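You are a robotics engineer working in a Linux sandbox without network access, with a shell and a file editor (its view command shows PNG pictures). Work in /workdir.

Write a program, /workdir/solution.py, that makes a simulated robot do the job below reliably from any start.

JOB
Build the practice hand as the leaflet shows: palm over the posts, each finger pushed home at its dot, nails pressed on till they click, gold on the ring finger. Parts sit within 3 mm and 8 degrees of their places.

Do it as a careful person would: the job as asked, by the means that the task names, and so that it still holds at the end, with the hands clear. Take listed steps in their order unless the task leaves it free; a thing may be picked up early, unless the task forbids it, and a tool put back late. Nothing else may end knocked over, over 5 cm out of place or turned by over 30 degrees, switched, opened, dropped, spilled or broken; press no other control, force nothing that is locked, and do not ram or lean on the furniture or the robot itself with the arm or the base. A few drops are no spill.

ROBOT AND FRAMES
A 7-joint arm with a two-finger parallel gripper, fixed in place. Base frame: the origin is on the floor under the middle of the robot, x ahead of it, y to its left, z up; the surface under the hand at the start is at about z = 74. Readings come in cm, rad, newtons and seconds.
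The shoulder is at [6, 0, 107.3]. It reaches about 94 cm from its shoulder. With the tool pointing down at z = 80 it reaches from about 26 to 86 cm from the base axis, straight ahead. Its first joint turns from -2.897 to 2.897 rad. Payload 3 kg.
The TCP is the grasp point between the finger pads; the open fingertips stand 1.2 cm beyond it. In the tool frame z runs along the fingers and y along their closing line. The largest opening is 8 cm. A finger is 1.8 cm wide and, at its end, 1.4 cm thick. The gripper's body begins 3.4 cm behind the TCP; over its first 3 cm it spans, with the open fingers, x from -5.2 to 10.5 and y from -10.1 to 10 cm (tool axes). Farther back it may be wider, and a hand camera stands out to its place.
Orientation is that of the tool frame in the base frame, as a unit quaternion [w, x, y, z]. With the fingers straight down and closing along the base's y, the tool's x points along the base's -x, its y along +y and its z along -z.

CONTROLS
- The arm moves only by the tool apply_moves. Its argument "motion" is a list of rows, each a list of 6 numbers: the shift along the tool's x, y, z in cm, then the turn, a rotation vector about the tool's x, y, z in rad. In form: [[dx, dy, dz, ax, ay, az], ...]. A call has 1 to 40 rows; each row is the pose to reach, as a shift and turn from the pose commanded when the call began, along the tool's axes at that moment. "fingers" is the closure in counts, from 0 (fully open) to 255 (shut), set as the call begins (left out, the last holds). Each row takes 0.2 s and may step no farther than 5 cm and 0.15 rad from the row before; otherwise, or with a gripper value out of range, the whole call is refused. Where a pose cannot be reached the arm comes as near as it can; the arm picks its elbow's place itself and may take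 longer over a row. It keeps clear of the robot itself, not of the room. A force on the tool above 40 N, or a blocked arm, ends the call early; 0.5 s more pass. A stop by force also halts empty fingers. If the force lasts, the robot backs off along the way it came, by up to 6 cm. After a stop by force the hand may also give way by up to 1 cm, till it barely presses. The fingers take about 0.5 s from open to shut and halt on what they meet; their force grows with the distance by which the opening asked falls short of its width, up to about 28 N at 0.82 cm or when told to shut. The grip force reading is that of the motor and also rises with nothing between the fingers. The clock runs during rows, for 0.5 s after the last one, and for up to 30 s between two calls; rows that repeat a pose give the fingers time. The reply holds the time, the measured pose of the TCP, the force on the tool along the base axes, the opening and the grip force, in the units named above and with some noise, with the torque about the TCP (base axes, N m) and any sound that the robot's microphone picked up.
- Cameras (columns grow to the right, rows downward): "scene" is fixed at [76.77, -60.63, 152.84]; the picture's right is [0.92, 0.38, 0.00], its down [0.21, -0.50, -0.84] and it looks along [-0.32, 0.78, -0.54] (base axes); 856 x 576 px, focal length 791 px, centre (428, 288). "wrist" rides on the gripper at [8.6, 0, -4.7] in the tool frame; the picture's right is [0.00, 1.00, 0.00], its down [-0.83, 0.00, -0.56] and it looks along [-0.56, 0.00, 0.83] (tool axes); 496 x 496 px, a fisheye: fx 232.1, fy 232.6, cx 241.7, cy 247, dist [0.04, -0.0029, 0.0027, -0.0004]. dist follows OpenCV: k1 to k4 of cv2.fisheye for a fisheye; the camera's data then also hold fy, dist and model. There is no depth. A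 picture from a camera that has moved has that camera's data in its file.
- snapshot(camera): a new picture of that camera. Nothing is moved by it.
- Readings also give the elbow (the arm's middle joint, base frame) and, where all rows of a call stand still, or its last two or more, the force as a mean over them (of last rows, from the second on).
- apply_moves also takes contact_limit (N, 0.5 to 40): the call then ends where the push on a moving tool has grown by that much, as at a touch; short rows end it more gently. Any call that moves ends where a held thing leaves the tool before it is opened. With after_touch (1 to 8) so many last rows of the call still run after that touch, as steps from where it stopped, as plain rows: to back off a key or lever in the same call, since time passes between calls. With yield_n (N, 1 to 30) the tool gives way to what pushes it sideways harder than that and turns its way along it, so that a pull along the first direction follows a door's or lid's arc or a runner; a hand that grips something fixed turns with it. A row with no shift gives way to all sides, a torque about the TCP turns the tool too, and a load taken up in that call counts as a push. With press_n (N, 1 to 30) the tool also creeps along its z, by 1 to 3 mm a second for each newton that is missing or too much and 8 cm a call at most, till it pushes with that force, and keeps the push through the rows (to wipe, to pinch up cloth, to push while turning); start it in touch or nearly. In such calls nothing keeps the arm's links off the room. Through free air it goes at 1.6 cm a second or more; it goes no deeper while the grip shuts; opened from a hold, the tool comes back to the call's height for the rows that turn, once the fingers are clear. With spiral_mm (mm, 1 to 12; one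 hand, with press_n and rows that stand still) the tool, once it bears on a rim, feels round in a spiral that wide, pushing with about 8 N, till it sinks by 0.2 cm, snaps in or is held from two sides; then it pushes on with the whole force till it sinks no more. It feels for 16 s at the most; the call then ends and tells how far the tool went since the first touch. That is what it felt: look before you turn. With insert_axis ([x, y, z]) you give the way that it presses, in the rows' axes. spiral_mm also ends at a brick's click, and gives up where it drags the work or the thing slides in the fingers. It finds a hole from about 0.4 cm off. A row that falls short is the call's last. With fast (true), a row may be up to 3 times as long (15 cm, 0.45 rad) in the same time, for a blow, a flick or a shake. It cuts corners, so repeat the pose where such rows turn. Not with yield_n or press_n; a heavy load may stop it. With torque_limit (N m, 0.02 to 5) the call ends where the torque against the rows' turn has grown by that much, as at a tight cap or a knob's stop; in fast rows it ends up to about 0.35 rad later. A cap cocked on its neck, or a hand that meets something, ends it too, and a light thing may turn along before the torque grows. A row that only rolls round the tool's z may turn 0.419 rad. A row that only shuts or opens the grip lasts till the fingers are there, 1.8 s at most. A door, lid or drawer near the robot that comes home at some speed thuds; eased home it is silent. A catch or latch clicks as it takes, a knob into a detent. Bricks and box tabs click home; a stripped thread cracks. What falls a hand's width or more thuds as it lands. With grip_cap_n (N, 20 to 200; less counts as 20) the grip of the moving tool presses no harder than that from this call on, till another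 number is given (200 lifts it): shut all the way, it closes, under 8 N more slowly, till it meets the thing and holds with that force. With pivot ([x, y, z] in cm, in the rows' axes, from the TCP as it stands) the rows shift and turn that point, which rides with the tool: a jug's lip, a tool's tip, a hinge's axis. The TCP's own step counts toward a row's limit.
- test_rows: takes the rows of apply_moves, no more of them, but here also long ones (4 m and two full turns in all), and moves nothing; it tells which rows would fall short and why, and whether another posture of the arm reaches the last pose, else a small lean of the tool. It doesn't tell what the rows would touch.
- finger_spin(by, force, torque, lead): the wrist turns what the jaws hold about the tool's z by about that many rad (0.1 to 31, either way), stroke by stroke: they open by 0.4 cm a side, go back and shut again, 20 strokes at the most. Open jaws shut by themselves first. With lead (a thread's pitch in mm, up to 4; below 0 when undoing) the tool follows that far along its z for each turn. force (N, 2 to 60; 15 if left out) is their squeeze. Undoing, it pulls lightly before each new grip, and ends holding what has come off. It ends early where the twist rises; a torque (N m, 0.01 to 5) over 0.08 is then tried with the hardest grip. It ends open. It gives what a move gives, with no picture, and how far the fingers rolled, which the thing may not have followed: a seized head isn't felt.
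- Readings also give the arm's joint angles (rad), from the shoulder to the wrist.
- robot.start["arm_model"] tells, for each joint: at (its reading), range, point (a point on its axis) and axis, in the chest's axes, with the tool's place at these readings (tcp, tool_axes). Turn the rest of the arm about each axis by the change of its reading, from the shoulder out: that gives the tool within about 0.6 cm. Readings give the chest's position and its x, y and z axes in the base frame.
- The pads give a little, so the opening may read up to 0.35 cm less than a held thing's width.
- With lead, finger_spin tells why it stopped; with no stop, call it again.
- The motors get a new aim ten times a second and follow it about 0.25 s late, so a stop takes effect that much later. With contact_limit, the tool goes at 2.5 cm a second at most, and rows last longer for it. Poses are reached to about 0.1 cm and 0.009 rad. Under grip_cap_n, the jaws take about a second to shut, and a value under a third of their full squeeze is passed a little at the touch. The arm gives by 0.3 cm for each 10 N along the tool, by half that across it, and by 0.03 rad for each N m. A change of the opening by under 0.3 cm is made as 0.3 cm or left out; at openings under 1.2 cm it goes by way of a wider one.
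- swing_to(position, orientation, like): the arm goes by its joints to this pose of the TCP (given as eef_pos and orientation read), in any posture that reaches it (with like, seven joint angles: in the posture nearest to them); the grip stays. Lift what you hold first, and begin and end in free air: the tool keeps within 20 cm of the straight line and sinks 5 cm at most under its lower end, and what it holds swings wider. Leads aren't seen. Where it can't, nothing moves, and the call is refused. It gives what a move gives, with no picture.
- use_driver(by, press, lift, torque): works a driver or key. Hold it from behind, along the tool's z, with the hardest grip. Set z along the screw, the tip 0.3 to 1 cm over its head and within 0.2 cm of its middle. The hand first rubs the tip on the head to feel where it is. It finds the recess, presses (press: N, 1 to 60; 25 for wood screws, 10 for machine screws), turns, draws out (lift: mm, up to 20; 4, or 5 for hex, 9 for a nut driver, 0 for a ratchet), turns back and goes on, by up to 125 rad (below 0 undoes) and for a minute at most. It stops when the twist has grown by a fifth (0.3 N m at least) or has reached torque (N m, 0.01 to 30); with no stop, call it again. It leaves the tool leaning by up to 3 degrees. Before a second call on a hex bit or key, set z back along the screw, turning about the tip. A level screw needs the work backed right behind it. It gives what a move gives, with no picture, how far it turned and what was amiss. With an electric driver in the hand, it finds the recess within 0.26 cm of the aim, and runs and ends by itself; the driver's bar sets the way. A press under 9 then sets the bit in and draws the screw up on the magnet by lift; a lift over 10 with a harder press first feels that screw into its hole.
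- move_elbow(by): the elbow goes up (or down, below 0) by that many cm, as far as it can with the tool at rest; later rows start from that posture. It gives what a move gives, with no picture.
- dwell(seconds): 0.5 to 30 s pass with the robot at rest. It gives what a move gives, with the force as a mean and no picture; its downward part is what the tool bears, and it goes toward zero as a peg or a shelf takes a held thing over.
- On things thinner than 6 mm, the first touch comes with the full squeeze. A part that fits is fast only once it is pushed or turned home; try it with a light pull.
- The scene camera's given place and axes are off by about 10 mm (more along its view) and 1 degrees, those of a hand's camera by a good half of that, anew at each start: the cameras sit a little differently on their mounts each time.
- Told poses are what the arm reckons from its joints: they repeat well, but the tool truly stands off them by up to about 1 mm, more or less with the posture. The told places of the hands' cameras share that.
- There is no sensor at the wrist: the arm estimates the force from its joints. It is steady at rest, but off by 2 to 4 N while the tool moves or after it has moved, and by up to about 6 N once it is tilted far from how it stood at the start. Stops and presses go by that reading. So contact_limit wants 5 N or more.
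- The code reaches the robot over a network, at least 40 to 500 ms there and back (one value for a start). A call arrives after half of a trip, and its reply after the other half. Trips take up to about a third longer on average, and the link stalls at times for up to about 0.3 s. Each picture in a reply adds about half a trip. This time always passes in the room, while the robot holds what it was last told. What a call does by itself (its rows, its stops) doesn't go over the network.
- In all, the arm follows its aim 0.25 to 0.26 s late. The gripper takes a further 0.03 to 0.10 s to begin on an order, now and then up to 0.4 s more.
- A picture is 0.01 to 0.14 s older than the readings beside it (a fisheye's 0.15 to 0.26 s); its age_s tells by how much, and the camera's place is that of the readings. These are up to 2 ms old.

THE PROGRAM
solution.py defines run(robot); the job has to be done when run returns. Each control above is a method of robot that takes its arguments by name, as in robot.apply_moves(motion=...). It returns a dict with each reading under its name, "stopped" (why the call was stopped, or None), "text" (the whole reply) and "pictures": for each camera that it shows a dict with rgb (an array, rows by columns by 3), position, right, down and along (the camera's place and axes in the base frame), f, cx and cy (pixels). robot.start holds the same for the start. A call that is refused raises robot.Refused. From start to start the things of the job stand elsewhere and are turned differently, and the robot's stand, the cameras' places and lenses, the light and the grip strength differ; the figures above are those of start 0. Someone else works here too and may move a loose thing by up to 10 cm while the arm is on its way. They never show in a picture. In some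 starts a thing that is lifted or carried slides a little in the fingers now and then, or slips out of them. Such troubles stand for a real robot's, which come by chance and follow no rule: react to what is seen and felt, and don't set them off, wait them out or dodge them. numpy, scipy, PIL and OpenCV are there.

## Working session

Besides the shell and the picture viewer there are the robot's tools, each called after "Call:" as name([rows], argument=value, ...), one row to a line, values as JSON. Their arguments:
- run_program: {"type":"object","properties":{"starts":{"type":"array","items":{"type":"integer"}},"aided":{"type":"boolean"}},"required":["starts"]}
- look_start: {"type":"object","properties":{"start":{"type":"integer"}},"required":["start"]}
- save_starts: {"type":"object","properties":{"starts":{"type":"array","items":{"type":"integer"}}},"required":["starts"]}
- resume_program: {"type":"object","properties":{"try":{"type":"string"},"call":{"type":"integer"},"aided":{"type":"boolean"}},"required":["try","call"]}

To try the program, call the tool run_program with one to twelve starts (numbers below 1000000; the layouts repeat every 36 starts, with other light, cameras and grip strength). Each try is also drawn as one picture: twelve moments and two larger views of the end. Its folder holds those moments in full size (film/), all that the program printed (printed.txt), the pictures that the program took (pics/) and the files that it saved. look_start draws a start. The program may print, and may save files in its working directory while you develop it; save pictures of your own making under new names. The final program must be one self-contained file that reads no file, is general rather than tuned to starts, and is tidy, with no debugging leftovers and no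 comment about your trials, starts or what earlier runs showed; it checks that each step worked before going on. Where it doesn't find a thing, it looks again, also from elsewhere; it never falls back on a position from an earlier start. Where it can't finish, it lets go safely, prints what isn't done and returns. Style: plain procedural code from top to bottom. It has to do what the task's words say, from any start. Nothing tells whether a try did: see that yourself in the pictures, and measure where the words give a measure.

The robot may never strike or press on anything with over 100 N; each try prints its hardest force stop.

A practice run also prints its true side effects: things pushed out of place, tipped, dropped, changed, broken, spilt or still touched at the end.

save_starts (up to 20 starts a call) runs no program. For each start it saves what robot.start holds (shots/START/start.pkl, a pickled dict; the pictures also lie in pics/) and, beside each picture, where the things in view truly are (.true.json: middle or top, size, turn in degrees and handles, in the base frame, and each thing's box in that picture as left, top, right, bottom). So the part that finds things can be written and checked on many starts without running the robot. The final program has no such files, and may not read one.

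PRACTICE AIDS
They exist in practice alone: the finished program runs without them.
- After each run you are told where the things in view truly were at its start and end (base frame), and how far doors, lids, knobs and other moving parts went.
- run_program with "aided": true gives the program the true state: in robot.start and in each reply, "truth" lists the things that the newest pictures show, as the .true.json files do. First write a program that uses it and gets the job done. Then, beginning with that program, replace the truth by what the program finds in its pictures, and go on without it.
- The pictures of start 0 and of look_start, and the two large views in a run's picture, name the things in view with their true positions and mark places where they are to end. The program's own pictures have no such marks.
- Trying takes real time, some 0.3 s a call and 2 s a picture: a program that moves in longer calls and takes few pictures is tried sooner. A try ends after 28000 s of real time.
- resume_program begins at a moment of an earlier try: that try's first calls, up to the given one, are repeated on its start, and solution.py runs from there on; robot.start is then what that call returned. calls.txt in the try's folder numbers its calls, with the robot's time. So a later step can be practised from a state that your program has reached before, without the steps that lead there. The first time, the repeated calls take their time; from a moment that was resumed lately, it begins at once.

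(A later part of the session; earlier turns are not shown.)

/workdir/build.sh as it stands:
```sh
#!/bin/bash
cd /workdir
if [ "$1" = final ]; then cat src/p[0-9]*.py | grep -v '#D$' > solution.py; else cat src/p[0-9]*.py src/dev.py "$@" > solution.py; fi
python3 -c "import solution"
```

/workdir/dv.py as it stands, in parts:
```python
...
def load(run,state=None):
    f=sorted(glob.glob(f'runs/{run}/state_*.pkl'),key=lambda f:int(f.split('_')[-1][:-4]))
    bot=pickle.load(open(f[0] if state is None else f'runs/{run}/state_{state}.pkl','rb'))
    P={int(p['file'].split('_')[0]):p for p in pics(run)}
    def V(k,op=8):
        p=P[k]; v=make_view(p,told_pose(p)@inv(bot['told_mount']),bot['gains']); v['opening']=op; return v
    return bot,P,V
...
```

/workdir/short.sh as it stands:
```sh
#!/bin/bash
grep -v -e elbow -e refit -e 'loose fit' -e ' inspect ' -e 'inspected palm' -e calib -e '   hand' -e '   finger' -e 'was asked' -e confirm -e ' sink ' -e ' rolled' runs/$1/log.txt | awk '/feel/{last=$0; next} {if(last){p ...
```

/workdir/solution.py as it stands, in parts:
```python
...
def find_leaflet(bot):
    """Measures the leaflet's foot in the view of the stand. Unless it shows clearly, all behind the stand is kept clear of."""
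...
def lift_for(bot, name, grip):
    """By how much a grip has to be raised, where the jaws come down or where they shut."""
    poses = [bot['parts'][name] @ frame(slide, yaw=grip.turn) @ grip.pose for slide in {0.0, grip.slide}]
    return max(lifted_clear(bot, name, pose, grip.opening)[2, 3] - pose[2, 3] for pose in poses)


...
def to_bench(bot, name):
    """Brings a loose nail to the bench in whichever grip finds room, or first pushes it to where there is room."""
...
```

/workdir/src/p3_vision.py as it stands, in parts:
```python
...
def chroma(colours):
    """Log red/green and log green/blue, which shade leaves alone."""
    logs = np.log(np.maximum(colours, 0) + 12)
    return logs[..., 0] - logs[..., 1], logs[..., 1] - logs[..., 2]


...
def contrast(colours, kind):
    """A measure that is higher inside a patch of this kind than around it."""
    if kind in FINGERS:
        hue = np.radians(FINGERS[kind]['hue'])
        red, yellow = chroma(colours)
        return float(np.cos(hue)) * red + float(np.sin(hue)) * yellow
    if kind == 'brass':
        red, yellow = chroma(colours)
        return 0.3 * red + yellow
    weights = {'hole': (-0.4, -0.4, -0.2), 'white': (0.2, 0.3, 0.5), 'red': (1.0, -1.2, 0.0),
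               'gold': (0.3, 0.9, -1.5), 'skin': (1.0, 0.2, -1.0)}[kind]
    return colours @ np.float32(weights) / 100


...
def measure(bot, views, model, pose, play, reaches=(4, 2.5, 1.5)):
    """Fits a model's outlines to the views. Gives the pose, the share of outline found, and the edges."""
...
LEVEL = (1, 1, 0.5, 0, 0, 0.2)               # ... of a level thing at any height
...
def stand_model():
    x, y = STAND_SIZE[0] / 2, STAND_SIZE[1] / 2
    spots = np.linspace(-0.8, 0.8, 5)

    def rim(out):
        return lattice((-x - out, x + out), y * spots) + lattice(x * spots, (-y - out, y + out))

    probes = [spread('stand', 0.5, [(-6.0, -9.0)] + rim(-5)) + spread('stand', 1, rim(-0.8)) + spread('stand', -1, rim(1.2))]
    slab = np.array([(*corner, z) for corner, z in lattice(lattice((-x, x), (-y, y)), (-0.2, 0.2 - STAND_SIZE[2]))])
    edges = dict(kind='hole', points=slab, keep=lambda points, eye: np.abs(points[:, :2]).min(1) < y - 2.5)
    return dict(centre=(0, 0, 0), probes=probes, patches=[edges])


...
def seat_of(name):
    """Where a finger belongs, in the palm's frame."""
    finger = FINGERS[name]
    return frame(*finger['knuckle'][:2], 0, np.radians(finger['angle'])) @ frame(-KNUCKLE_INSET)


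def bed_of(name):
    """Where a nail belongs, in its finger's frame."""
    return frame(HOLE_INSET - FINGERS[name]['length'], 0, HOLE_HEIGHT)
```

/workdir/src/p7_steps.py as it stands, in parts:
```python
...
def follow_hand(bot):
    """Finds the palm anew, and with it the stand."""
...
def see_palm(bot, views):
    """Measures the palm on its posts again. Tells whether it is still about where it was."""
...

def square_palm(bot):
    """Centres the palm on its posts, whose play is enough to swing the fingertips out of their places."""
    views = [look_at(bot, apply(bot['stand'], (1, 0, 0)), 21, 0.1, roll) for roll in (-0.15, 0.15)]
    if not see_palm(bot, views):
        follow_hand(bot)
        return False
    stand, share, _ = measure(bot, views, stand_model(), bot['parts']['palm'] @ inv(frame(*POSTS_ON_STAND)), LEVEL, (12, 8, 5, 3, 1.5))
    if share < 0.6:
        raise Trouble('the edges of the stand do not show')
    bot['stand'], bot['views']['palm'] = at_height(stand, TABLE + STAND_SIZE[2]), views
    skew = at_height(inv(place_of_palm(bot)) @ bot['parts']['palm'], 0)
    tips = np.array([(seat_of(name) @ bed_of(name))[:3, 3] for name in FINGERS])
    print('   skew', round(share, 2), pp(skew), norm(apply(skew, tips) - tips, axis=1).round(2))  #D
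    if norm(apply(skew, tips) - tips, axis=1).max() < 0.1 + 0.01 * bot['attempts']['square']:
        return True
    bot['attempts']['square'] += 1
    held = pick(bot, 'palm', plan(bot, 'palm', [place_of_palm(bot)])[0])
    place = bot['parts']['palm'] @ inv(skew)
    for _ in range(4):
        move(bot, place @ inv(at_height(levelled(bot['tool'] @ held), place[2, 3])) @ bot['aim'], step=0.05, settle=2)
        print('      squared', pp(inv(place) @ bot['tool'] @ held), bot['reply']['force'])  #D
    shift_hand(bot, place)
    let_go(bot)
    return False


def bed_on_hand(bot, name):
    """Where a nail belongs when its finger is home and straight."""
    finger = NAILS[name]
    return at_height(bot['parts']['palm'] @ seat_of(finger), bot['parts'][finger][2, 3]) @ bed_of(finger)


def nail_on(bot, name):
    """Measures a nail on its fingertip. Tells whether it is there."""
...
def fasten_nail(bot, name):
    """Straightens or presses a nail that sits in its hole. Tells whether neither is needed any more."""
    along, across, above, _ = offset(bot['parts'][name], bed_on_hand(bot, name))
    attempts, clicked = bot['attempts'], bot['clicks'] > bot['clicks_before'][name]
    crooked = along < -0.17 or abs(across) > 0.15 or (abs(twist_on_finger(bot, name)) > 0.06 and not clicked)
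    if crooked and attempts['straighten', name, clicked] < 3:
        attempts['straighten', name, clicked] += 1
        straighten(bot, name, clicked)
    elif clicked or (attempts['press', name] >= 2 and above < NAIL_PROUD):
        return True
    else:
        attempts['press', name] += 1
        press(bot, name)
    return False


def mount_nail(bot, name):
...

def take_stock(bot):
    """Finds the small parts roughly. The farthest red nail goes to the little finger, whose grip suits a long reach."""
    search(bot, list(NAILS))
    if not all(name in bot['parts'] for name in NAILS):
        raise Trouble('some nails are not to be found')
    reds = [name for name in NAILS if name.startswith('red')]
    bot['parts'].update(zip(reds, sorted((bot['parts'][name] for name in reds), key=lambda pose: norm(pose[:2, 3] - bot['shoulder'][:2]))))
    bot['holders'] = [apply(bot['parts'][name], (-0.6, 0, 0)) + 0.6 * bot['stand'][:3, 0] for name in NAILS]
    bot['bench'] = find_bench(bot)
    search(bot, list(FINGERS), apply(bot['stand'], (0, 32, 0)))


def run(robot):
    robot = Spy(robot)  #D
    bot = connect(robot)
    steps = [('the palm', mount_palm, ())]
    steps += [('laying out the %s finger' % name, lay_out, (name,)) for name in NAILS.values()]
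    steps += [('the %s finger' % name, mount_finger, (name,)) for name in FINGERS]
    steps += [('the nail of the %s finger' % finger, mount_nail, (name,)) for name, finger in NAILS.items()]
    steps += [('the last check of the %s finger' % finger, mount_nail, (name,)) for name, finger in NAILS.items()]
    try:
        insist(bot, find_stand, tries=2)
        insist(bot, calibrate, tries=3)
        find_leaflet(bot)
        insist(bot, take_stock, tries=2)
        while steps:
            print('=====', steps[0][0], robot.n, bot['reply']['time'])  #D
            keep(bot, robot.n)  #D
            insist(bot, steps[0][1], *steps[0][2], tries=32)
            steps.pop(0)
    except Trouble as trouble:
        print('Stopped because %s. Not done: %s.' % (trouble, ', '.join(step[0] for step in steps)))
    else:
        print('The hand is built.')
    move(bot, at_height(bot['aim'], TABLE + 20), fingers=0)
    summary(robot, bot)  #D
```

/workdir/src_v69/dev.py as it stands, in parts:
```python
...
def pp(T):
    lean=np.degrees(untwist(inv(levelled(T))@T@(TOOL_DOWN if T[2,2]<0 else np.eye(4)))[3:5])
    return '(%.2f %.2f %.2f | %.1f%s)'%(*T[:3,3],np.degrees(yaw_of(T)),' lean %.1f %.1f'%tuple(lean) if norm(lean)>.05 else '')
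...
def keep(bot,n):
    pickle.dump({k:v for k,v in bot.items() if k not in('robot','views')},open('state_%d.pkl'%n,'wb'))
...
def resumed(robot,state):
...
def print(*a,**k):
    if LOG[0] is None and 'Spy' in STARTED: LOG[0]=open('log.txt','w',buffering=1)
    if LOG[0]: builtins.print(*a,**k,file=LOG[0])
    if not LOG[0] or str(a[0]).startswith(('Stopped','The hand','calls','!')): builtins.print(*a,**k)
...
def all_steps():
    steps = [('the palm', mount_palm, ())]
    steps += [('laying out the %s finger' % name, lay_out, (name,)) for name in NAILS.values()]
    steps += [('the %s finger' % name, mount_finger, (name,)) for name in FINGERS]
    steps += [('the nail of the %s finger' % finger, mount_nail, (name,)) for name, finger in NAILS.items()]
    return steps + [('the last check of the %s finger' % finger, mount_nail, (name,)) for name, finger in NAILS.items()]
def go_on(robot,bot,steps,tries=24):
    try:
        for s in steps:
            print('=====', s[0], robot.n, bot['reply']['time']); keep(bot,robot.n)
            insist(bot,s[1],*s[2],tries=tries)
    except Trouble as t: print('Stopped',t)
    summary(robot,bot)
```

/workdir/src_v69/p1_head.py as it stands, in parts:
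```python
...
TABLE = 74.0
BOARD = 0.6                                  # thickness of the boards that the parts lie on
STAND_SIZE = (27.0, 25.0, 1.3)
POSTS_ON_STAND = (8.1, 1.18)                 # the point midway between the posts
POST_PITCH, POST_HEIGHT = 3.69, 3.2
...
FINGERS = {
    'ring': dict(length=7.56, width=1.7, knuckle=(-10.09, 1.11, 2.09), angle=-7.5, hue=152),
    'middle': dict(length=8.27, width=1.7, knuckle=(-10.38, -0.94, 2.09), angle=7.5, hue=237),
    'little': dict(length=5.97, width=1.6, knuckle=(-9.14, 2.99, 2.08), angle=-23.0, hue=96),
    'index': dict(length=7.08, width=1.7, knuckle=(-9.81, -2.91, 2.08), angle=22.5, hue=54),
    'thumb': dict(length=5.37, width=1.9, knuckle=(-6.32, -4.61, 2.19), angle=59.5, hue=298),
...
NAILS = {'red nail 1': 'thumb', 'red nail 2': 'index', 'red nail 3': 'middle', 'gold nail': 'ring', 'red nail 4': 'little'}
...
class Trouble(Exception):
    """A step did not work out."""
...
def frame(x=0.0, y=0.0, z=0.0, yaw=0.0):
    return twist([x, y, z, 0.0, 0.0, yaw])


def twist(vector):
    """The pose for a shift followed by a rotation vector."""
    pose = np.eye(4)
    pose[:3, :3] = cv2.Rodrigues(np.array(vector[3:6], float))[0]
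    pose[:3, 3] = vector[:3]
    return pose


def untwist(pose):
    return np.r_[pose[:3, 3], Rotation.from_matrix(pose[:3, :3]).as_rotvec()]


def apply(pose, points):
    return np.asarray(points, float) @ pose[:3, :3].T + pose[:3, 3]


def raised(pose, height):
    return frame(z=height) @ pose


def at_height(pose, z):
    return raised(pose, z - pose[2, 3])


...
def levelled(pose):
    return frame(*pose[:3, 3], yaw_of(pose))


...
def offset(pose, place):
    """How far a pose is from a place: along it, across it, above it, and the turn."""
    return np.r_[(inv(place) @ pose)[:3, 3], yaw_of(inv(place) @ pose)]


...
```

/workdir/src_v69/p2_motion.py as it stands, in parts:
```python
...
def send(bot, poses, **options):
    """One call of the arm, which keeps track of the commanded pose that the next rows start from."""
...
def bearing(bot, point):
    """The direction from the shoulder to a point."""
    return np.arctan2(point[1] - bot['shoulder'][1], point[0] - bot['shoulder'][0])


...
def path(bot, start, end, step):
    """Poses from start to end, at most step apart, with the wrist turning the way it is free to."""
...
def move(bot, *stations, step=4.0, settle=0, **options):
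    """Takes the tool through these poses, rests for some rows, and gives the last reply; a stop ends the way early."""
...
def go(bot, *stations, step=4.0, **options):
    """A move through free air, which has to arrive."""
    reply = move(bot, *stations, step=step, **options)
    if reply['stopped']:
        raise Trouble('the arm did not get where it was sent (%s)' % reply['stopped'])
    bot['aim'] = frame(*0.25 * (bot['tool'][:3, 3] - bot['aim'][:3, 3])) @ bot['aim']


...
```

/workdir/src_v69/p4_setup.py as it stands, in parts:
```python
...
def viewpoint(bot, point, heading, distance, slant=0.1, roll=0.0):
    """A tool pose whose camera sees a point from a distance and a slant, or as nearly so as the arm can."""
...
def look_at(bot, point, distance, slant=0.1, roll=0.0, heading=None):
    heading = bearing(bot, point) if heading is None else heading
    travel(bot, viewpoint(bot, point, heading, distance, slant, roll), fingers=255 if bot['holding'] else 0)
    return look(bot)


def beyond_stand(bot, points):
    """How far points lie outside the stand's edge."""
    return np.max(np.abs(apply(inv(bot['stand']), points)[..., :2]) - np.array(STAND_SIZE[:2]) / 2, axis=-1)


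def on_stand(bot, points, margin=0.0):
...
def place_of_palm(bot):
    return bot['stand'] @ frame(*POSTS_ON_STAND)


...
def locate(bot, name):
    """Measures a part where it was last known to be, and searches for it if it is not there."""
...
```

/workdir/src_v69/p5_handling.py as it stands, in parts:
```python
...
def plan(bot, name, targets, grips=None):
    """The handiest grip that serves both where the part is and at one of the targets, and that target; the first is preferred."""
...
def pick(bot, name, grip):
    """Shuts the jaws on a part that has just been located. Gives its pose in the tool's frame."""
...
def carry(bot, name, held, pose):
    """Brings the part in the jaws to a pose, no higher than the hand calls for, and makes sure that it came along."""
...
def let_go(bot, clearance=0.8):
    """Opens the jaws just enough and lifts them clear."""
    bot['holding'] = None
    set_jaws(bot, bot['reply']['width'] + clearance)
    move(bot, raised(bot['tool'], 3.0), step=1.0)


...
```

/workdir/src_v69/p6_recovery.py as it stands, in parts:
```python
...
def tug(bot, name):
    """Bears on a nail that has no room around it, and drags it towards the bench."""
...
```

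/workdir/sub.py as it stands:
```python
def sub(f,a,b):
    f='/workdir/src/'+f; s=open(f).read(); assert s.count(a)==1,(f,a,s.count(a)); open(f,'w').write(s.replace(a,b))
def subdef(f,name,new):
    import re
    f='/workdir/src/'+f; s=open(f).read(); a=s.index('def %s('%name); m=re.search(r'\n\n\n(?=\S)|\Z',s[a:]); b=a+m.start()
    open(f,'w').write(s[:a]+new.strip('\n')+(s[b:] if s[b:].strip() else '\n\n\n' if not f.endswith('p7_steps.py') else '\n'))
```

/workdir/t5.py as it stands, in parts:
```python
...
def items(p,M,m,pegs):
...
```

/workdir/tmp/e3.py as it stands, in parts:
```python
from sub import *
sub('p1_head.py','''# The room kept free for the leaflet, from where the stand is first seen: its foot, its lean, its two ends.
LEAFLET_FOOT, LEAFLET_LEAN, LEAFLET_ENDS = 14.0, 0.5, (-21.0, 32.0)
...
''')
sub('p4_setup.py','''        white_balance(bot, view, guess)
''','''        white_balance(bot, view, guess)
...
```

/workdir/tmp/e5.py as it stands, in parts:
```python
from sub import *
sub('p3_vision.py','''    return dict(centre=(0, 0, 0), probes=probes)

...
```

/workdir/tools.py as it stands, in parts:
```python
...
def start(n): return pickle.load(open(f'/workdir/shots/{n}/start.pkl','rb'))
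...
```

```bash
cd /workdir && cat > tmp/e6.py <<'EOF'
from sub import *
sub('p3_vision.py','''    if kind == 'brass':
        red, yellow = chroma(colours)
        return 0.3 * red + yellow
''','''    if kind in ('brass', 'stand'):
        red, yellow = chroma(colours)
        return 0.3 * red + yellow if kind == 'brass' else red - yellow
''')
sub('p3_vision.py',"edges = dict(kind='hole', points=slab","edges = dict(kind='stand', points=slab")
subdef('p7_steps.py','square_palm','''def skew_of_palm(bot):
    """Measures the palm and the stand from above. Gives the palm's pose in the frame of its place."""
    for _ in range(2):
        views = [look_at(bot, apply(bot['stand'], (1, 0, 0)), 21, 0.1, roll) for roll in (-0.15, 0.15)]
        if see_palm(bot, views):
            guess = bot['parts']['palm'] @ inv(frame(*POSTS_ON_STAND))
            stand, share, _ = measure(bot, views, stand_model(), guess, LEVEL, (12, 8, 5, 3, 1.5))
            print('   stand edges', round(share, 2), pp(stand))  #D
            if share > 0.4:
                bot['stand'], bot['views']['palm'] = at_height(stand, TABLE + STAND_SIZE[2]), views
                return at_height(inv(place_of_palm(bot)) @ bot['parts']['palm'], 0)
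        follow_hand(bot)
    raise Trouble('the hand does not show clearly from above')


def square_palm(bot, tolerance):
    """Centres the palm on its posts, whose play is enough to swing the fingertips out of their places."""
    skew = skew_of_palm(bot)
    tips = np.array([(seat_of(name) @ bed_of(name))[:3, 3] for name in FINGERS])
    print('   skew', pp(skew), norm(apply(skew, tips) - tips, axis=1).round(2))  #D
    if norm(apply(skew, tips) - tips, axis=1).max() < tolerance + 0.015 * bot['attempts']['square']:
        return True
    bot['attempts']['square'] += 1
    grip, _ = plan(bot, 'palm', [place_of_palm(bot)])
    held = pick(bot, 'palm', grip)
    place = bot['parts']['palm'] @ inv(skew)
    for part in (1.0, 0.5, 0.5, 0.3):
        palm = at_height(levelled(bot['tool'] @ held), place[2, 3])
        move(bot, palm @ twist(part * untwist(inv(palm) @ place)) @ inv(palm) @ bot['aim'], step=0.05, settle=2)
        print('      squared', pp(inv(place) @ bot['tool'] @ held), bot['reply']['force'])  #D
    let_go(bot)
    return False
''')
subdef('p7_steps.py','bed_on_hand','''def bed_on_hand(bot, name):
    """Where a nail belongs when its finger is home and straight: midway between where the palm and the posts call for it."""
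    finger = NAILS[name]
    by_palm, by_posts = (at_height(palm @ seat_of(finger), bot['parts'][finger][2, 3]) @ bed_of(finger)
                         for palm in (bot['parts']['palm'], place_of_palm(bot)))
    return by_palm @ frame(0, np.clip(offset(by_posts, by_palm)[1] / 2, -0.15, 0.15))
''')
sub('p7_steps.py',"abs(across) > 0.15 or (abs(twist","abs(across) > 0.12 or (abs(twist")
sub('p7_steps.py','''def take_stock(bot):''','''def check_hand(bot):
    """Looks the whole hand over, and sets right the first thing that has shifted."""
    return square_palm(bot, 0.18) and all(mount_nail(bot, name) for name in NAILS)


def take_stock(bot):''')
sub('p7_steps.py','''    steps += [('the nail of the %s finger' % finger, mount_nail, (name,)) for name, finger in NAILS.items()]
    steps += [('the last check of the %s finger' % finger, mount_nail, (name,)) for name, finger in NAILS.items()]
''','''    steps += [('squaring the palm', square_palm, (0.1,))]
    steps += [('the nail of the %s finger' % finger, mount_nail, (name,)) for name, finger in NAILS.items()]
    steps += [('the last check', check_hand, ())]
''')
sub('dev.py','''    steps += [('the nail of the %s finger' % finger, mount_nail, (name,)) for name, finger in NAILS.items()]
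    return steps + [('the last check of the %s finger' % finger, mount_nail, (name,)) for name, finger in NAILS.items()]''','''    steps += [('squaring the palm', square_palm, (0.1,))]
    steps += [('the nail of the %s finger' % finger, mount_nail, (name,)) for name, finger in NAILS.items()]
    return steps + [('the last check', check_hand, ())]''')
EOF
PYTHONPATH=. python3 tmp/e6.py; ./build.sh
cat > tmp/t16.py <<'EOF'
import sys,re; sys.path.insert(0,'.')
from dv import *
for d in sorted(glob.glob('runs/062*')+glob.glob('runs/051*')):
    run=os.path.basename(d); 
    f=sorted(glob.glob(f'runs/{run}/state_*.pkl'),key=lambda f:int(f.split('_')[-1][:-4]))
    bot,P,V=load(run,int(f[1].split('_')[-1][:-4])); ks=sorted(P); v=V(ks[2])
    pose,share,_=measure(bot,[v],stand_model(),bot['stand'],LEVEL,(12,8,5,3,1.5))
    bot['leaflet']=at_height(bot['stand'],TABLE)@frame(14); p=apply(bot['stand'],(1,0,0))
    cam=viewpoint(bot,p,bearing(bot,p),21,.1,.15)@bot['mount']
    print(run,round(share,2),pp(inv(place_of_palm(bot))@pose@frame(*POSTS_ON_STAND)),apply(inv(bot['stand']),cam[:3,3]).round(0))
EOF
python3 tmp/t16.py
```

```text
051_start111 0.95 (0.41 -0.03 -0.64 | 0.5) [-1. -3. 20.]
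051_start112 0.91 (0.09 0.13 -0.53 | 0.1) [-1. -3. 21.]
051_start113 0.9 (0.77 0.19 -0.65 | -0.2) [ 0. -3. 20.]
051_start114 1.0 (0.10 -0.04 -0.49 | 0.3) [-1. -3. 20.]
051_start115 0.12 (-2.85 1.96 3.32 | 6.3) [-0. -3. 20.]
051_start117 0.94 (0.51 0.02 -0.57 | 0.2) [-1. -2. 20.]
051_start120 0.99 (0.22 0.04 -0.59 | -0.5) [-0. -4. 20.]
051_start124 0.96 (0.59 0.03 -0.56 | 0.2) [-1. -3. 19.]
051_start126 0.99 (0.43 -0.03 -0.46 | 0.1) [ 0. -3. 20.]
051_start127 0.95 (0.45 0.00 -0.57 | -0.5) [-1. -3. 21.]
051_start130 1.0 (0.11 0.24 -0.43 | -0.1) [-1. -4. 21.]
051_start131 0.93 (0.28 0.13 -0.36 | -0.1) [-1. -4. 21.]
062_start132 0.99 (0.17 -0.15 -0.42 | -0.0) [-1. -3. 20.]
062_start133 0.99 (0.37 0.06 -0.66 | -0.1) [-1. -3. 21.]
062_start134 1.0 (0.30 0.06 -0.59 | 0.1) [-1. -3. 20.]
062_start135 0.29 (-1.12 -0.95 5.02 | -2.5) [-1. -3. 22.]
062_start136 0.95 (0.40 -0.13 -0.75 | -0.2) [-2. -3. 20.]
062_start137 0.91 (1.01 -0.07 -1.11 | 0.1) [-2. -3. 22.]
062_start138 0.96 (0.10 -0.05 -0.49 | 0.0) [-1. -3. 21.]
062_start139 0.97 (0.19 0.02 -0.53 | 0.3) [-0. -3. 20.]
062_start140 0.97 (0.23 -0.04 -0.54 | 0.3) [-1. -3. 19.]
062_start141 0.4 (-0.42 0.06 -0.39 | -0.6) [ 0. -3. 21.]
062_start142 0.94 (0.17 -0.08 -0.54 | -0.1) [-0. -4. 20.]
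062_start143 0.9 (0.53 0.08 -0.49 | -0.0) [-1. -4. 22.]
```

```bash
cd /workdir && grep "inspected red nail 4" runs/062_start143/log.txt | tail -2; ls runs/062_start143/*.pkl | sort -t_ -k3 -n | tail -2; cat > tmp/t17.py <<'EOF'
import sys,re; sys.path.insert(0,'.')
from dv import *
import solution as S, copy
run='062_start143'
f=sorted(glob.glob(f'runs/{run}/state_*.pkl'),key=lambda f:int(f.split('_')[-1][:-4]))
bot,P,V=load(run,int(f[-1].split('_')[-1][:-4])); ks=sorted(P)
bot['views']={'stand':V(ks[2])}; bot['leaflet']=at_height(bot['stand'],TABLE)@frame(14); find_leaflet(bot)
S.sweep=lambda *a:print('  -> sweep'); S.tug=lambda *a:print('  -> tug'); S.put=lambda *a:None; S.pick=lambda bot,n,g:print('  -> pick, lift %.2f'%lift_for(bot,n,g))
l=[l for l in open(f'runs/{run}/log.txt') if 'inspected red nail 4' in l][-1]
v=[float(x) for x in re.findall(r'-?\d+\.\d+',l)]
nail=frame(*v[:3],np.radians(v[3])); print(pp(inv(bot['stand'])@nail))
cases=[nail]+[bot['stand']@frame(x,y,-.8,np.radians(a))@frame(.6) for x,y,a in [(14.5,-8,90),(14.5,-14,90),(14,-15,0),(13,-15,45),(12,-13.5,0),(13.5,-17,120)]]
for n in cases:
    bot['parts']['red nail 4']=n; bot['blocked']=[]; print(pp(inv(bot['stand'])@n))
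    try: to_bench(bot,'red nail 4')
    except Trouble as t: print('  ',t)
EOF
python3 tmp/t17.py | cut -c1-130
```

```text
   inspected red nail 4 UPSET (62.21 55.77 74.21 | -31.4) 
   inspected red nail 4 UPSET (62.16 55.77 74.24 | -31.9) 
runs/062_start143/state_430.pkl
runs/062_start143/state_485.pkl
leaflet 0.96 (16.18 0.02 -1.30 | -1.6)
(13.75 -14.00 -1.06 | -76.8)
(13.75 -14.00 -1.06 | -76.8)
   plan red nail 4 cost 101.6 own 22.5 turn 0 slide 0.0 (-0.50 0.00 1.06 | 75.0 lean -0.0 -14.3) [True, False, False, False, False
  -> pick, lift 1.43
(14.50 -7.40 -0.80 | 90.0)
   the red nail 4 cannot be reached
(14.50 -13.40 -0.80 | 90.0)
   the red nail 4 cannot be reached
(14.60 -15.00 -0.80 | 0.0)
   plan red nail 4 cost 87.1 own 21.8 turn 0 slide 0.0 (-0.95 0.00 1.06 | -0.0 lean 0.0 -14.3) [True, False, False, False, False, 
  -> pick, lift 1.17
(13.42 -14.58 -0.80 | 45.0)
   plan red nail 4 cost 89.0 own 23.7 turn 0 slide 0.0 (-0.50 -0.00 1.06 | -45.0 lean 0.0 -14.3) [True, False, False, False, False
  -> pick, lift 1.17
(12.60 -13.50 -0.80 | 0.0)
   plan red nail 4 cost 58.4 own 0.9 turn 0 slide 0.0 (-0.80 0.00 0.90 | -0.0) [True, False, False, False, False, False, False, Fa
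  -> pick, lift 1.15
(13.20 -16.48 -0.80 | 120.0)
   plan red nail 4 cost 25.1 own 23.5 turn 0 slide 0.0 (-0.50 -0.00 1.06 | -120.0 lean -0.0 -14.3) [True, False, False, False, Fal
  -> pick, lift 0.00
```

```bash
cd /workdir && cat > tmp/e7.py <<'EOF'
from sub import *
subdef('p4_setup.py','beyond_stand','''def beyond_stand(bot, points):
    """How far points lie outside the stand's edge."""
    out = np.abs(apply(inv(bot['stand']), points)[..., :2]) - np.array(STAND_SIZE[:2]) / 2 + STAND_CORNER
    return norm(np.maximum(out, 0), axis=-1) + np.minimum(out.max(-1), 0) - STAND_CORNER
''')
sub('p1_head.py','STAND_SIZE = (27.0, 25.0, 1.3)\n','STAND_SIZE, STAND_CORNER = (27.0, 25.0, 1.3), 1.8\n')
EOF
PYTHONPATH=. python3 tmp/e7.py; ./build.sh; python3 tmp/t17.py | cut -c1-130
cat >> tmp/t17.py <<'EOF'
print('TUG')
import importlib; importlib.reload(S); S.rub=lambda *a:print('  rub')
for n in cases:
    bot['parts']['red nail 4']=n; bot['blocked']=[]; print(pp(inv(bot['stand'])@n))
    try: S.tug(bot,'red nail 4')
    except S.Trouble as t: print('  ',t)
EOF
python3 tmp/t17.py | sed -n '/TUG/,$p' | cut -c1-130
```

```text
leaflet 0.96 (16.18 0.02 -1.30 | -1.6)
(13.75 -14.00 -1.06 | -76.8)
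(13.75 -14.00 -1.06 | -76.8)
   plan red nail 4 cost 101.6 own 22.5 turn 0 slide 0.0 (-0.50 0.00 1.06 | 75.0 lean -0.0 -14.3) [True, False, False, False, False
  -> pick, lift 1.43
(14.50 -7.40 -0.80 | 90.0)
   the red nail 4 cannot be reached
(14.50 -13.40 -0.80 | 90.0)
   the red nail 4 cannot be reached
(14.60 -15.00 -0.80 | 0.0)
   plan red nail 4 cost 23.4 own 21.8 turn 0 slide 0.0 (-0.95 0.00 1.06 | -0.0 lean 0.0 -14.3) [True, False, False, False, False, 
  -> pick, lift 0.00
(13.42 -14.58 -0.80 | 45.0)
   plan red nail 4 cost 89.0 own 23.7 turn 0 slide 0.0 (-0.50 -0.00 1.06 | -45.0 lean 0.0 -14.3) [True, False, False, False, False
  -> pick, lift 1.17
(12.60 -13.50 -0.80 | 0.0)
   plan red nail 4 cost 58.4 own 0.9 turn 0 slide 0.0 (-0.80 0.00 0.90 | -0.0) [True, False, False, False, False, False, False, Fa
  -> pick, lift 1.15
(13.20 -16.48 -0.80 | 120.0)
   plan red nail 4 cost 25.1 own 23.5 turn 0 slide 0.0 (-0.50 -0.00 1.06 | -120.0 lean -0.0 -14.3) [True, False, False, False, Fal
  -> pick, lift 0.00
TUG
(13.75 -14.00 -1.06 | -76.8)
   plan red nail 4 cost 1.2 own 1.0 turn 0 slide 0.0 (-0.50 0.39 1.81 | 75.0 lean -0.0 -14.3) [True]
  rub
(14.50 -7.40 -0.80 | 90.0)
   the red nail 4 cannot be reached
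(14.50 -13.40 -0.80 | 90.0)
   the red nail 4 cannot be reached
(14.60 -15.00 -0.80 | 0.0)
   the red nail 4 cannot be reached
(13.42 -14.58 -0.80 | 45.0)
   plan red nail 4 cost 1.0 own 1.0 turn 0 slide 0.0 (-0.31 -0.29 1.81 | -45.0 lean 0.0 -14.3) [True]
  rub
(12.60 -13.50 -0.80 | 0.0)
   plan red nail 4 cost 0.8 own 0.8 turn 0 slide 0.0 (-0.60 -0.80 1.60 | -0.0) [True]
  rub
(13.20 -16.48 -0.80 | 120.0)
   plan red nail 4 cost 1.0 own 1.0 turn 0 slide 0.0 (-0.80 -0.35 1.81 | -120.0 lean -0.0 -14.3) [True]
  rub
```

```bash
cd /workdir && cat > src/exp35.py <<'EOF'
def run(robot):
    global hover_over_hole
    for f,l in STATES:
        if norm(np.array(pickle.load(open(f,'rb'))['reply']['eef_pos'])-robot.start['eef_pos'])<1: break
    robot,bot=resumed(robot,f)
    pose=frame(l[0],l[1],74,np.radians(l[2]+90))@frame(-9.45); guess=at_height(bot['stand'],TABLE)@frame(19)
    true=pose@frame(-.5,offset(guess,pose)[1]); fake=at_height(bot['stand'],TABLE)@frame(15.3); bot['leaflet']=fake
    real=hover_over_hole; done=[]
    def hover_over_hole(bot,name,held):
        if name in done or len(done)>=len(SPOTS): return real(bot,name,held)
        done.append(name); bot['leaflet']=true
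        x,y,a=SPOTS[len(done)-1]
        carry(bot,name,held,bot['stand']@frame(x,y,.6,np.radians(a))@frame(.6))
        send(bot,[bot['aim']]*3,fingers=0); bot['holding']=None
        print('===== dropped',name,robot.n,pp(inv(bot['stand'])@bot['parts'][name])); keep(bot,robot.n)
        go(bot,raised(bot['aim'],6)); bot['leaflet']=fake
        raise Trouble('dropped on purpose')
    for s in all_steps()[11:]: go_on(robot,bot,[s],24)
SPOTS=[(12.3,-13.5,0),(13.2,-13.4,20),(10,-13.5,0)]
STATES=[('/workdir/runs/062_start138/state_254.pkl',(89.8,12.7,-90)), ('/workdir/runs/062_start142/state_341.pkl',(56.6,70.3,-50)), ('/workdir/runs/062_start139/state_235.pkl',(58.1,67.9,-50))]
EOF
./build.sh src/exp35.py
```

```text
(no output)
```

Call:
resume_program(try="062_start138", call=254, aided=true)

```text
start 138: the program ran to its end; ended at 2453 s after 800 calls; force stops 0; side effects: none; picture: runs/074_start138/film.png
truly, at the start (base frame, cm): practice stand middle [59.0, 14.4, 76.2], turned -87.0 degrees; practice palm middle [64.1, -14.3, 75.9], turned -88.0 degrees; practice ring finger middle [58.4, 51.4, 75.4], turned -96.0 degrees; practice thumb middle [57.7, 46.9, 75.4], turned -103.0 degrees; practice middle finger middle [57.0, 42.7, 75.4], turned -99.0 degrees; practice little finger middle [56.4, 38.7, 75.4], turned -94.0 degrees; practice index finger middle [55.7, 34.2, 75.4], turned -101.0 degrees; practice nail middle [56.7, -24.5, 76.0], turned -88.0 degrees; practice nail middle [60.3, -24.4, 76.0], turned -88.0 degrees; practice nail middle [63.9, -24.2, 76.0], turned -88.0 degrees; practice nail middle [67.5, -24.1, 76.0], turned -88.0 degrees; practice nail middle [71.1, -24.0, 76.0], turned -88.0 degrees; palm board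 middle [64.2, -17.0, 75.0], turned -88.0 degrees
truly, at the end (base frame, cm): practice stand middle [59.0, 14.5, 76.2], turned -87.0 degrees; practice palm middle [62.4, 14.5, 76.7], turned -87.0 degrees; practice ring finger middle [52.3, 17.0, 76.1], turned -95.0 degrees; practice thumb middle [59.3, 8.0, 76.1], turned -29.0 degrees; practice middle finger middle [51.9, 13.7, 76.1], turned -80.0 degrees; practice little finger middle [54.2, 19.8, 76.1], turned -110.0 degrees; practice index finger middle [53.4, 10.8, 76.1], turned -65.0 degrees; practice nail middle [58.2, 6.0, 76.6], turned -29.0 degrees; practice nail middle [50.5, 9.4, 76.6], turned -65.0 degrees; practice nail middle [48.2, 13.0, 76.6], turned -82.0 degrees; practice nail middle [48.9, 17.3, 76.6], turned -94.0 degrees; practice nail middle [51.7, 20.8, 76.6], turned -110.0 degrees; practice hand leaflet middle [89.8, 12.7, 87.3], turned -90.0 degrees; finger board middle [57.0, 42.7, 74.3], turned -99.0 degrees; palm board middle [63.6, -16.8, 75.0], turned -87.0 degrees
calls 21 pics 6 sim 666.0 real 48
calls 223 pics 49 sim 1154.0 real 464
calls 466 pics 106 sim 1728.8 real 920
calls 629 pics 146 sim 2086.2 real 1195
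calls 689 pics 157 sim 2204.2 real 1303
calls 774 pics 180 sim 2391.8 real 1465
calls 800 pics 193 sim 2452.2 real 1502
```

```bash
cd /workdir; ./short.sh 074_start138 squaring | grep -v -e pinch -e trail -e "pin shows" -e "  hole" -e feel -e "in hand" | grep -v "^TRUE" | cut -c1-100 | head -150; grep TRUE runs/074_start138/log.txt | tail -6
```

```text
===== squaring the palm 0 622.4
   stand edges 0.89 (58.92 14.46 75.20 | 2.9)
   skew (0.14 0.04 0.00 | 0.5) [0.17 0.2  0.13 0.22 0.23]
   plan palm cost 0.0 own 0.0 turn 0 slide 0.0 (-1.20 0.00 2.30 | -0.0) [True]
   gripped palm 5.18 (-0.03 0.01 -0.03 | -0.2 lean -0.2 0.1)
      squared (0.04 -0.02 -0.01 | 0.1 lean 0.2 -0.1) [2.2, 0.2, -0.4]
      squared (0.03 -0.00 -0.02 | 0.1 lean 0.3 -0.1) [2.1, 0.5, 1.0]
      squared (0.03 -0.01 -0.01 | 0.1 lean 0.3 -0.2) [5.5, 1.2, -0.5]
      squared (0.03 -0.02 -0.01 | 0.1 lean 0.3 -0.2) [3.3, 1.2, -0.1]
   stand edges 0.87 (58.93 14.41 75.18 | 2.9)
   skew (0.01 -0.05 0.00 | -0.1) [0.01 0.   0.02 0.01 0.03]
calls 21 pics 6 sim 666.0 real 48
===== the nail of the thumb finger 21 666.0
   inspected red nail 1  (57.28 -24.46 76.07 | 2.2) err (-0.02 0.02 0.07 | 0.2)
   plan red nail 1 cost 0.0 own 0.0 turn 0 slide 0.0 (-0.20 0.00 1.03 | -0.0) [True]
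   gripped red nail 1 1.24 (-0.00 -0.02 0.02 | -0.2 lean -0.2 -0.0)
===== dropped red nail 1 37 (12.86 -13.43 0.40 | 0.2 lean 0.2 -0.1)
Trying again: dropped on purpose
   inspected red nail 1  (70.72 1.40 74.50 | 3.4 lean 15.6 -13.9) err (-0.08 -0.01 0.40 | 2.4 lean 1
   plan red nail 1 cost 67.2 own 0.0 turn 0 slide 0.0 (-0.50 0.00 0.90 | -0.0) [True, False, False, 
   sweeping red nail 1 0.03 (12.87 -14.12 0.15 | 15.0 lean 0.0 -15.5) (7.95 -15.44 0.15 | 15.0 lean 
   inspected red nail 1  (65.92 0.11 74.50 | -45.2 lean 22.7 -12.9) err (-0.09 -0.06 0.50 | -1.2 lea
   plan red nail 1 cost 3.1 own 3.1 turn 0 slide 0.0 (-0.50 -0.00 0.90 | 150.0) [True, False, False,
   gripped red nail 1 0.82 (-0.04 0.00 -0.08 | 0.1 lean 0.1 0.1)
   set down red nail 1 (-0.05 -0.03 -0.17 | 0.1 lean 0.1 -0.1)
   inspected red nail 1 UPSET (60.46 -17.29 74.92 | -116.2) err (-0.93 -0.36 0.32 | -154.2)
   inspected red nail 1 UPSET (60.16 -16.35 74.88 | -130.2) err (-1.23 0.04 -0.02 | 179.8)
   plan red nail 1 cost 0.0 own 0.0 turn 0 slide 0.0 (-0.50 -0.00 0.90 | 180.0) [True, False, False,
   gripped red nail 1 1.24 (0.03 -0.01 -0.08 | -0.0 lean -0.0 0.1)
   set down red nail 1 (0.05 -0.02 -0.16 | 0.1 lean -0.1 -0.1)
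   inspected red nail 1 UPSET (60.50 -17.48 74.92 | -87.7) err (-1.18 0.02 0.02 | -179.7)
   lifted [24.  4. 22.] [ 0.3  0.6 -0.5  2.2 -0.8  0.5 -0.9] None
   inspected red nail 1 UPSET (59.25 -18.37 74.85 | -105.9) err (-1.19 -0.03 -0.05 | -178.9)
   inspected red nail 1  (59.94 -15.61 75.10 | 76.9 lean 0.1 -14.0) err (0.00 -0.00 0.40 | -0.1 lean
   plan red nail 1 cost 0.0 own 0.0 turn 0 slide 0.0 (-0.20 0.00 1.03 | -0.0) [True]
   gripped red nail 1 1.24 (-0.03 -0.00 -0.06 | 0.1 lean -0.1 0.2)
   pin 0 0 (0.05 0.00 0.12 | -0.1 lean -0.1 -0.1)
   nail on red nail 1 0.87 0.8 (0.04 0.05 0.21 | -1.0)
      #215 {} [58.43, 6.38, 78.21] F [-0.3, 0.0, 24.0] w 0.0 None snap
   nail on red nail 1 0.87 0.82 (0.01 0.01 0.10 | -1.5)
calls 223 pics 49 sim 1154.0 real 464
===== the nail of the index finger 223 1154.0
   inspected red nail 2  (60.83 -24.31 76.06 | 1.9) err (-0.08 -0.03 0.06 | -0.1)
   plan red nail 2 cost 0.0 own 0.0 turn 0 slide 0.0 (-0.20 0.00 1.03 | -0.0) [True]
   gripped red nail 2 1.24 (-0.01 -0.03 0.04 | -0.1 lean -0.1 -0.1)
===== dropped red nail 2 239 (13.81 -13.23 0.40 | 19.8 lean -0.1 0.1)
Trying again: dropped on purpose
   inspected red nail 2  (71.96 1.39 74.50 | 20.6 lean -15.9 -13.5) err (-0.11 -0.01 0.50 | -2.4 lea
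   plan red nail 2 cost 69.4 own 2.7 turn 0 slide 0.0 (-0.79 0.08 0.90 | -15.0) [True, False, False,
   sweeping red nail 2 0.01 (13.92 -14.25 0.16 | -0.0 lean -0.0 -15.5) (8.82 -14.25 0.16 | -0.0 lean
   inspected red nail 2  (66.89 0.94 74.50 | 52.6 lean -22.2 -13.6) err (-0.08 0.04 0.60 | 0.6 lean 
   plan red nail 2 cost 4.0 own 4.0 turn 0 slide 0.0 (-0.76 -0.15 0.90 | 30.0) [True, False, False, 
   gripped red nail 2 0.38 (0.01 0.00 -0.07 | -0.1 lean -0.0 -0.2)
   set down red nail 2 (-0.02 0.03 -0.20 | 0.3 lean 0.1 0.1)
   inspected red nail 2 UPSET (61.86 -17.22 74.96 | -55.3) err (-1.17 0.07 0.06 | -179.3)
   plan red nail 2 cost 0.0 own 0.0 turn 0 slide 0.0 (-0.50 0.00 0.90 | -0.0) [True, False, False, F
   gripped red nail 2 1.24 (0.01 0.03 -0.01 | -0.2 lean -0.2 -0.2)
   set down red nail 2 (0.03 0.02 -0.11 | 0.1 lean 0.2 0.1)
   lifted [24.  1. 23.] [-0.3  0.5 -0.   2.1  0.   0.5  1.2] None
   inspected red nail 2 UPSET (60.69 -17.40 74.95 | -87.5) err (-1.20 0.03 0.05 | -179.5)
   inspected red nail 2  (60.51 -14.32 75.10 | 87.7 lean -22.2 -13.7) err (-0.52 -0.02 0.40 | -12.3 
   rubbed [0.7, 0.8, 3.0] None
   inspected red nail 2  (60.72 -14.38 75.10 | 89.3 lean 0.2 -14.0) err (-0.61 -0.22 0.40 | -10.7 le
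   plan red nail 2 cost 0.0 own 0.0 turn 0 slide 0.0 (-0.20 0.00 1.03 | -0.0) [True]
   gripped red nail 2 0.82 (-0.00 0.00 0.01 | -0.1 lean -0.0 -0.1)
Trying again: the red nail 2 sits badly in the jaws
   inspected red nail 2 UPSET (62.23 -14.45 74.89 | 83.0) err (-1.15 -0.04 -0.01 | 180.0)
   plan red nail 2 cost 1.0 own 1.0 turn 0 slide 0.0 (-0.50 -0.00 0.90 | 90.0) [True, False, False, 
   gripped red nail 2 2.57 (-0.03 0.02 -0.08 | 0.3 lean 0.0 0.1)
   set down red nail 2 (0.02 -0.02 -0.17 | -0.3 lean 0.1 -0.0)
   inspected red nail 2 UPSET (60.58 -17.61 74.93 | -87.4) err (-1.21 0.04 0.03 | -179.4)
   inspected red nail 2  (60.42 -14.65 75.10 | 90.9 lean 0.2 -14.0) err (-0.83 0.12 0.40 | -9.1 lean
   plan red nail 2 cost 0.0 own 0.0 turn 0 slide 0.0 (-0.20 0.00 1.03 | -0.0) [True]
   gripped red nail 2 1.24 (0.06 -0.00 0.02 | 0.1 lean -0.1 -0.0)
   pin 0 0 (-0.07 0.03 0.16 | -0.1 lean 0.0 0.1)
   nail on red nail 2 0.89 0.88 (-0.21 0.03 0.19 | -0.7)
   gripped red nail 2 1.24 (0.04 0.01 -0.01 | 0.3 lean -0.0 0.2)
   nail on red nail 2 0.89 0.9 (-0.04 0.04 0.19 | -1.0)
      #458 {} [50.9, 9.6, 78.21] F [-2.4, -1.6, 10.2] w 0.0 None snap
   nail on red nail 2 0.88 0.9 (-0.04 0.05 0.06 | -1.4)
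calls 466 pics 106 sim 1728.8 real 920
===== the nail of the middle finger 466 1728.8
   inspected red nail 3  (64.05 -24.07 76.07 | 5.4) err (-0.05 -0.02 0.07 | -0.6)
   plan red nail 3 cost 0.0 own 0.0 turn 0 slide 0.0 (-0.20 0.00 1.03 | -0.0) [True]
   gripped red nail 3 1.24 (0.06 -0.01 -0.01 | 0.1 lean -0.0 0.1)
===== dropped red nail 3 482 (10.65 -13.53 0.40 | -0.3 lean -0.1 0.0)
Trying again: dropped on purpose
   inspected red nail 3  (68.84 1.17 74.50 | 2.9 lean 22.3 -13.4) err (-0.06 -0.06 0.60 | -0.1 lean 
   plan red nail 3 cost 67.6 own 0.0 turn 0 slide 0.0 (-0.50 0.00 0.90 | -0.0) [True, False, False, 
   sweeping red nail 3 0.04 (11.09 -14.16 -0.05 | -0.0) (5.99 -14.16 -0.05 | -0.0)
   inspected red nail 3  (63.93 0.85 74.50 | -0.0 lean 15.7 -13.7) err (-0.07 -0.06 0.60 | -1.0 lean
   plan red nail 3 cost 1.9 own 1.9 turn 0 slide 0.0 (-0.50 -0.30 0.90 | 90.0) [True, False, False, 
   gripped red nail 3 2.56 (0.01 0.02 -0.08 | -0.1 lean -0.0 -0.2)
   set down red nail 3 (0.05 0.04 -0.16 | 0.3 lean 0.1 -0.0)
   inspected red nail 3  (60.75 -17.50 75.10 | -81.0 lean 22.0 -13.9) err (-0.01 -0.12 0.50 | 3.0 le
   rubbed [1.5, -2.3, 2.5] None
   inspected red nail 3  (61.04 -17.46 75.10 | -85.1 lean -22.2 -13.7) err (-0.04 -0.02 0.60 | -1.1 
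   rubbed [0.9, -2.6, 3.7] None
   inspected red nail 3  (60.85 -17.43 75.10 | -83.2 lean -0.2 -14.0) err (-0.06 -0.02 0.40 | -0.2 l
   plan red nail 3 cost 0.0 own 0.0 turn 0 slide 0.0 (-0.20 0.00 1.03 | -0.0) [True]
   gripped red nail 3 1.22 (-0.00 -0.01 -0.04 | -0.1 lean -0.1 0.0)
   pin 0 0 (0.03 -0.04 0.15 | -0.1 lean 0.2 -0.1)
   nail on red nail 3 0.89 0.93 (-0.04 -0.08 0.19 | -3.3)
   gripped red nail 3 1.24 (-0.02 -0.02 -0.02 | 0.2 lean -0.1 -0.1)
   nail on red nail 3 0.9 0.9 (0.05 0.02 0.20 | -2.8)
      #621 {} [48.64, 13.08, 78.2] F [-2.7, 0.8, 20.2] w 0.0 None snap
   nail on red nail 3 0.87 0.88 (0.04 0.02 0.08 | -2.5)
calls 629 pics 146 sim 2086.2 real 1195
===== the nail of the ring finger 629 2086.2
   inspected gold nail  (67.65 -23.86 76.06 | 4.1) err (-0.05 -0.01 0.06 | -0.9)
   plan gold nail cost 0.0 own 0.0 turn 0 slide 0.0 (-0.20 0.00 1.03 | -0.0) [True]
   gripped gold nail 1.24 (-0.05 -0.00 -0.03 | 0.0 lean 0.1 -0.1)
   pin 0 0 (-0.04 0.05 0.10 | 0.0 lean -0.1 -0.0)
   nail on gold nail 0.82 0.97 (-0.12 0.12 0.20 | -0.2)
      #681 {} [49.3, 17.32, 78.06] F [1.1, -1.5, 19.8] w 0.0 None snap
   nail on gold nail 0.8 0.98 (-0.05 0.08 0.09 | -0.4)
calls 689 pics 157 sim 2204.2 real 1303
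===== the nail of the little finger 689 2204.2
   inspected red nail 4  (71.25 -23.66 76.06 | 5.7) err (-0.05 -0.02 0.06 | -0.3)
   plan red nail 4 cost 0.0 own 0.0 turn 0 slide 0.0 (-0.20 0.00 1.03 | -0.0) [True]
   gripped red nail 4 1.22 (0.04 0.05 0.08 | -0.1 lean -0.1 -0.0)
   pin 0 0 (-0.02 0.04 0.21 | 0.2 lean -0.0 0.1)
   nail on red nail 4 0.88 0.98 (-0.01 0.02 0.17 | -0.4)
      #754 {} [52.17, 20.57, 78.17] F [-1.1, -1.6, 23.8] w 0.0 None snap
   nail on red nail 4 0.88 0.97 (0.02 -0.01 0.05 | -0.0)
calls 774 pics 180 sim 2391.8 real 1465
===== the last check 774 2391.8
   stand edges 0.88 (58.99 14.47 75.21 | 3.1)
   skew (0.02 -0.06 0.00 | -0.1) [0.04 0.04 0.05 0.04 0.05]
   nail on red nail 1 0.85 0.83 (-0.01 0.08 0.06 | -2.1)
   nail on red nail 2 0.87 0.8 (-0.07 0.08 0.09 | -0.4)
   nail on red nail 3 0.88 0.9 (0.02 0.04 0.08 | -2.6)
   nail on gold nail 0.79 0.98 (-0.05 0.03 0.08 | -0.3)
   nail on red nail 4 0.88 0.99 (-0.05 -0.01 0.08 | -0.1)
calls 800 pics 193 sim 2452.2 real 1502
TRUE palm (0.05 -0.16 0.00 | -0.0)
TRUE ring (-0.04 -0.04 0.00 | -0.5) nail (0.02 -0.01 0.10 | 0.5)
TRUE middle (0.02 -0.03 0.00 | -0.5) nail (0.09 -0.07 0.10 | -2.5)
TRUE little (0.03 -0.09 0.00 | 0.0) nail (0.02 -0.01 0.10 | 0.0)
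TRUE index (-0.09 0.02 0.00 | -0.5) nail (-0.07 -0.01 0.10 | -0.5)
TRUE thumb (-0.11 0.01 0.00 | -1.5) nail (-0.01 0.04 0.10 | -1.5)
```

```bash
cd /workdir && cp -r src src_v74 && tail -3 runs/074_start138/calls.txt | cut -c1-80 && head -3 runs/074_start138/calls.txt | cut -c1-100 && cat > src/exp36.py <<'EOF'
def run(robot):
    global free_lane
    robot,bot=resumed(robot,'/workdir/runs/074_start138/state_37.pkl')
    go(bot,raised(bot['aim'],6)); bot['leaflet']=at_height(bot['stand'],TABLE)@frame(15.3)
    free_lane=lambda *a:None
    def step(bot):
        nail=locate(bot,'red nail 1'); print('! at',pp(inv(bot['stand'])@nail))
        if norm(offset(nail,bot['bench'])[:2])<4: return True
        to_bench(bot,'red nail 1'); return False
    go_on(robot,bot,[('tug',step,())],8)
EOF
./build.sh src/exp36.py
```

```text
1052 2447.7 s snapshot
1053 2452.2 s apply_moves
1054 2452.7 s snapshot
1 2.2 s apply_moves
2 2.6 s snapshot
3 4.8 s apply_moves
```

Call:
resume_program(try="074_start138", call=291, aided=true)

```text
start 138: the program ran to its end; ended at 994 s after 117 calls; force stops 0; side effects: none; picture: runs/075_start138/film.png
truly, at the start (base frame, cm): practice stand middle [59.0, 14.4, 76.2], turned -87.0 degrees; practice palm middle [64.1, -14.3, 75.9], turned -88.0 degrees; practice ring finger middle [58.4, 51.4, 75.4], turned -96.0 degrees; practice thumb middle [57.7, 46.9, 75.4], turned -103.0 degrees; practice middle finger middle [57.0, 42.7, 75.4], turned -99.0 degrees; practice little finger middle [56.4, 38.7, 75.4], turned -94.0 degrees; practice index finger middle [55.7, 34.2, 75.4], turned -101.0 degrees; practice nail middle [56.7, -24.5, 76.0], turned -88.0 degrees; practice nail middle [60.3, -24.4, 76.0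], turned -88.0 degrees; practice nail middle [63.9, -24.2, 76.0], turned -88.0 degrees; practice nail middle [67.5, -24.1, 76.0], turned -88.0 degrees; practice nail middle [71.1, -24.0, 76.0], turned -88.0 degrees; palm board middle [64.2, -17.0, 75.0], turned -88.0 degrees
truly, at the end (base frame, cm): practice stand middle [59.0, 14.4, 76.2], turned -87.0 degrees; practice palm middle [62.3, 14.5, 76.7], turned -87.0 degrees; practice ring finger middle [52.3, 16.9, 76.1], turned -94.0 degrees; practice thumb middle [59.4, 8.0, 76.1], turned -26.0 degrees; practice middle finger middle [51.9, 13.6, 76.1], turned -79.0 degrees; practice little finger middle [54.2, 19.8, 76.1], turned -110.0 degrees; practice index finger middle [53.5, 10.7, 76.1], turned -63.0 degrees; practice nail middle [69.8, 1.6, 74.3], turned -79.0 degrees; practice nail middle [60.3, -24.4, 76.0], turned -88.0 degrees; practice nail middle [63.9, -24.2, 76.0], turned -88.0 degrees; practice nail middle [67.5, -24.1, 76.0], turned -88.0 degrees; practice nail middle [71.1, -24.0, 76.0], turned -88.0 degrees; practice hand leaflet middle [89.8, 12.7, 87.3], turned -90.0 degrees; finger board middle [57.0, 42.7, 74.3], turned -99.0 degrees; palm board middle [64.2, -17.0, 75.0], turned -88.0 degrees
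! at (11.11 -13.60 -0.80 | -2.9 lean -0.2 -14.0)
! at (11.10 -13.60 -0.80 | 0.4 lean 15.6 -13.9)
! at (10.75 -13.45 -0.80 | 7.7 lean 22.3 -13.5)
! at (10.76 -13.46 -0.80 | 7.6 lean 22.3 -13.6)
! at (10.76 -13.46 -0.80 | 7.5 lean 22.4 -13.3)
! at (10.76 -13.47 -0.80 | 7.9 lean 22.3 -13.5)
! at (10.73 -13.51 -0.80 | 7.1 lean 22.4 -13.4)
! at (10.76 -13.51 -0.80 | 7.1 lean 22.3 -13.5)
Stopped the jaws did not get the red nail 1
calls 117 pics 25 sim 993.2 real 219
```

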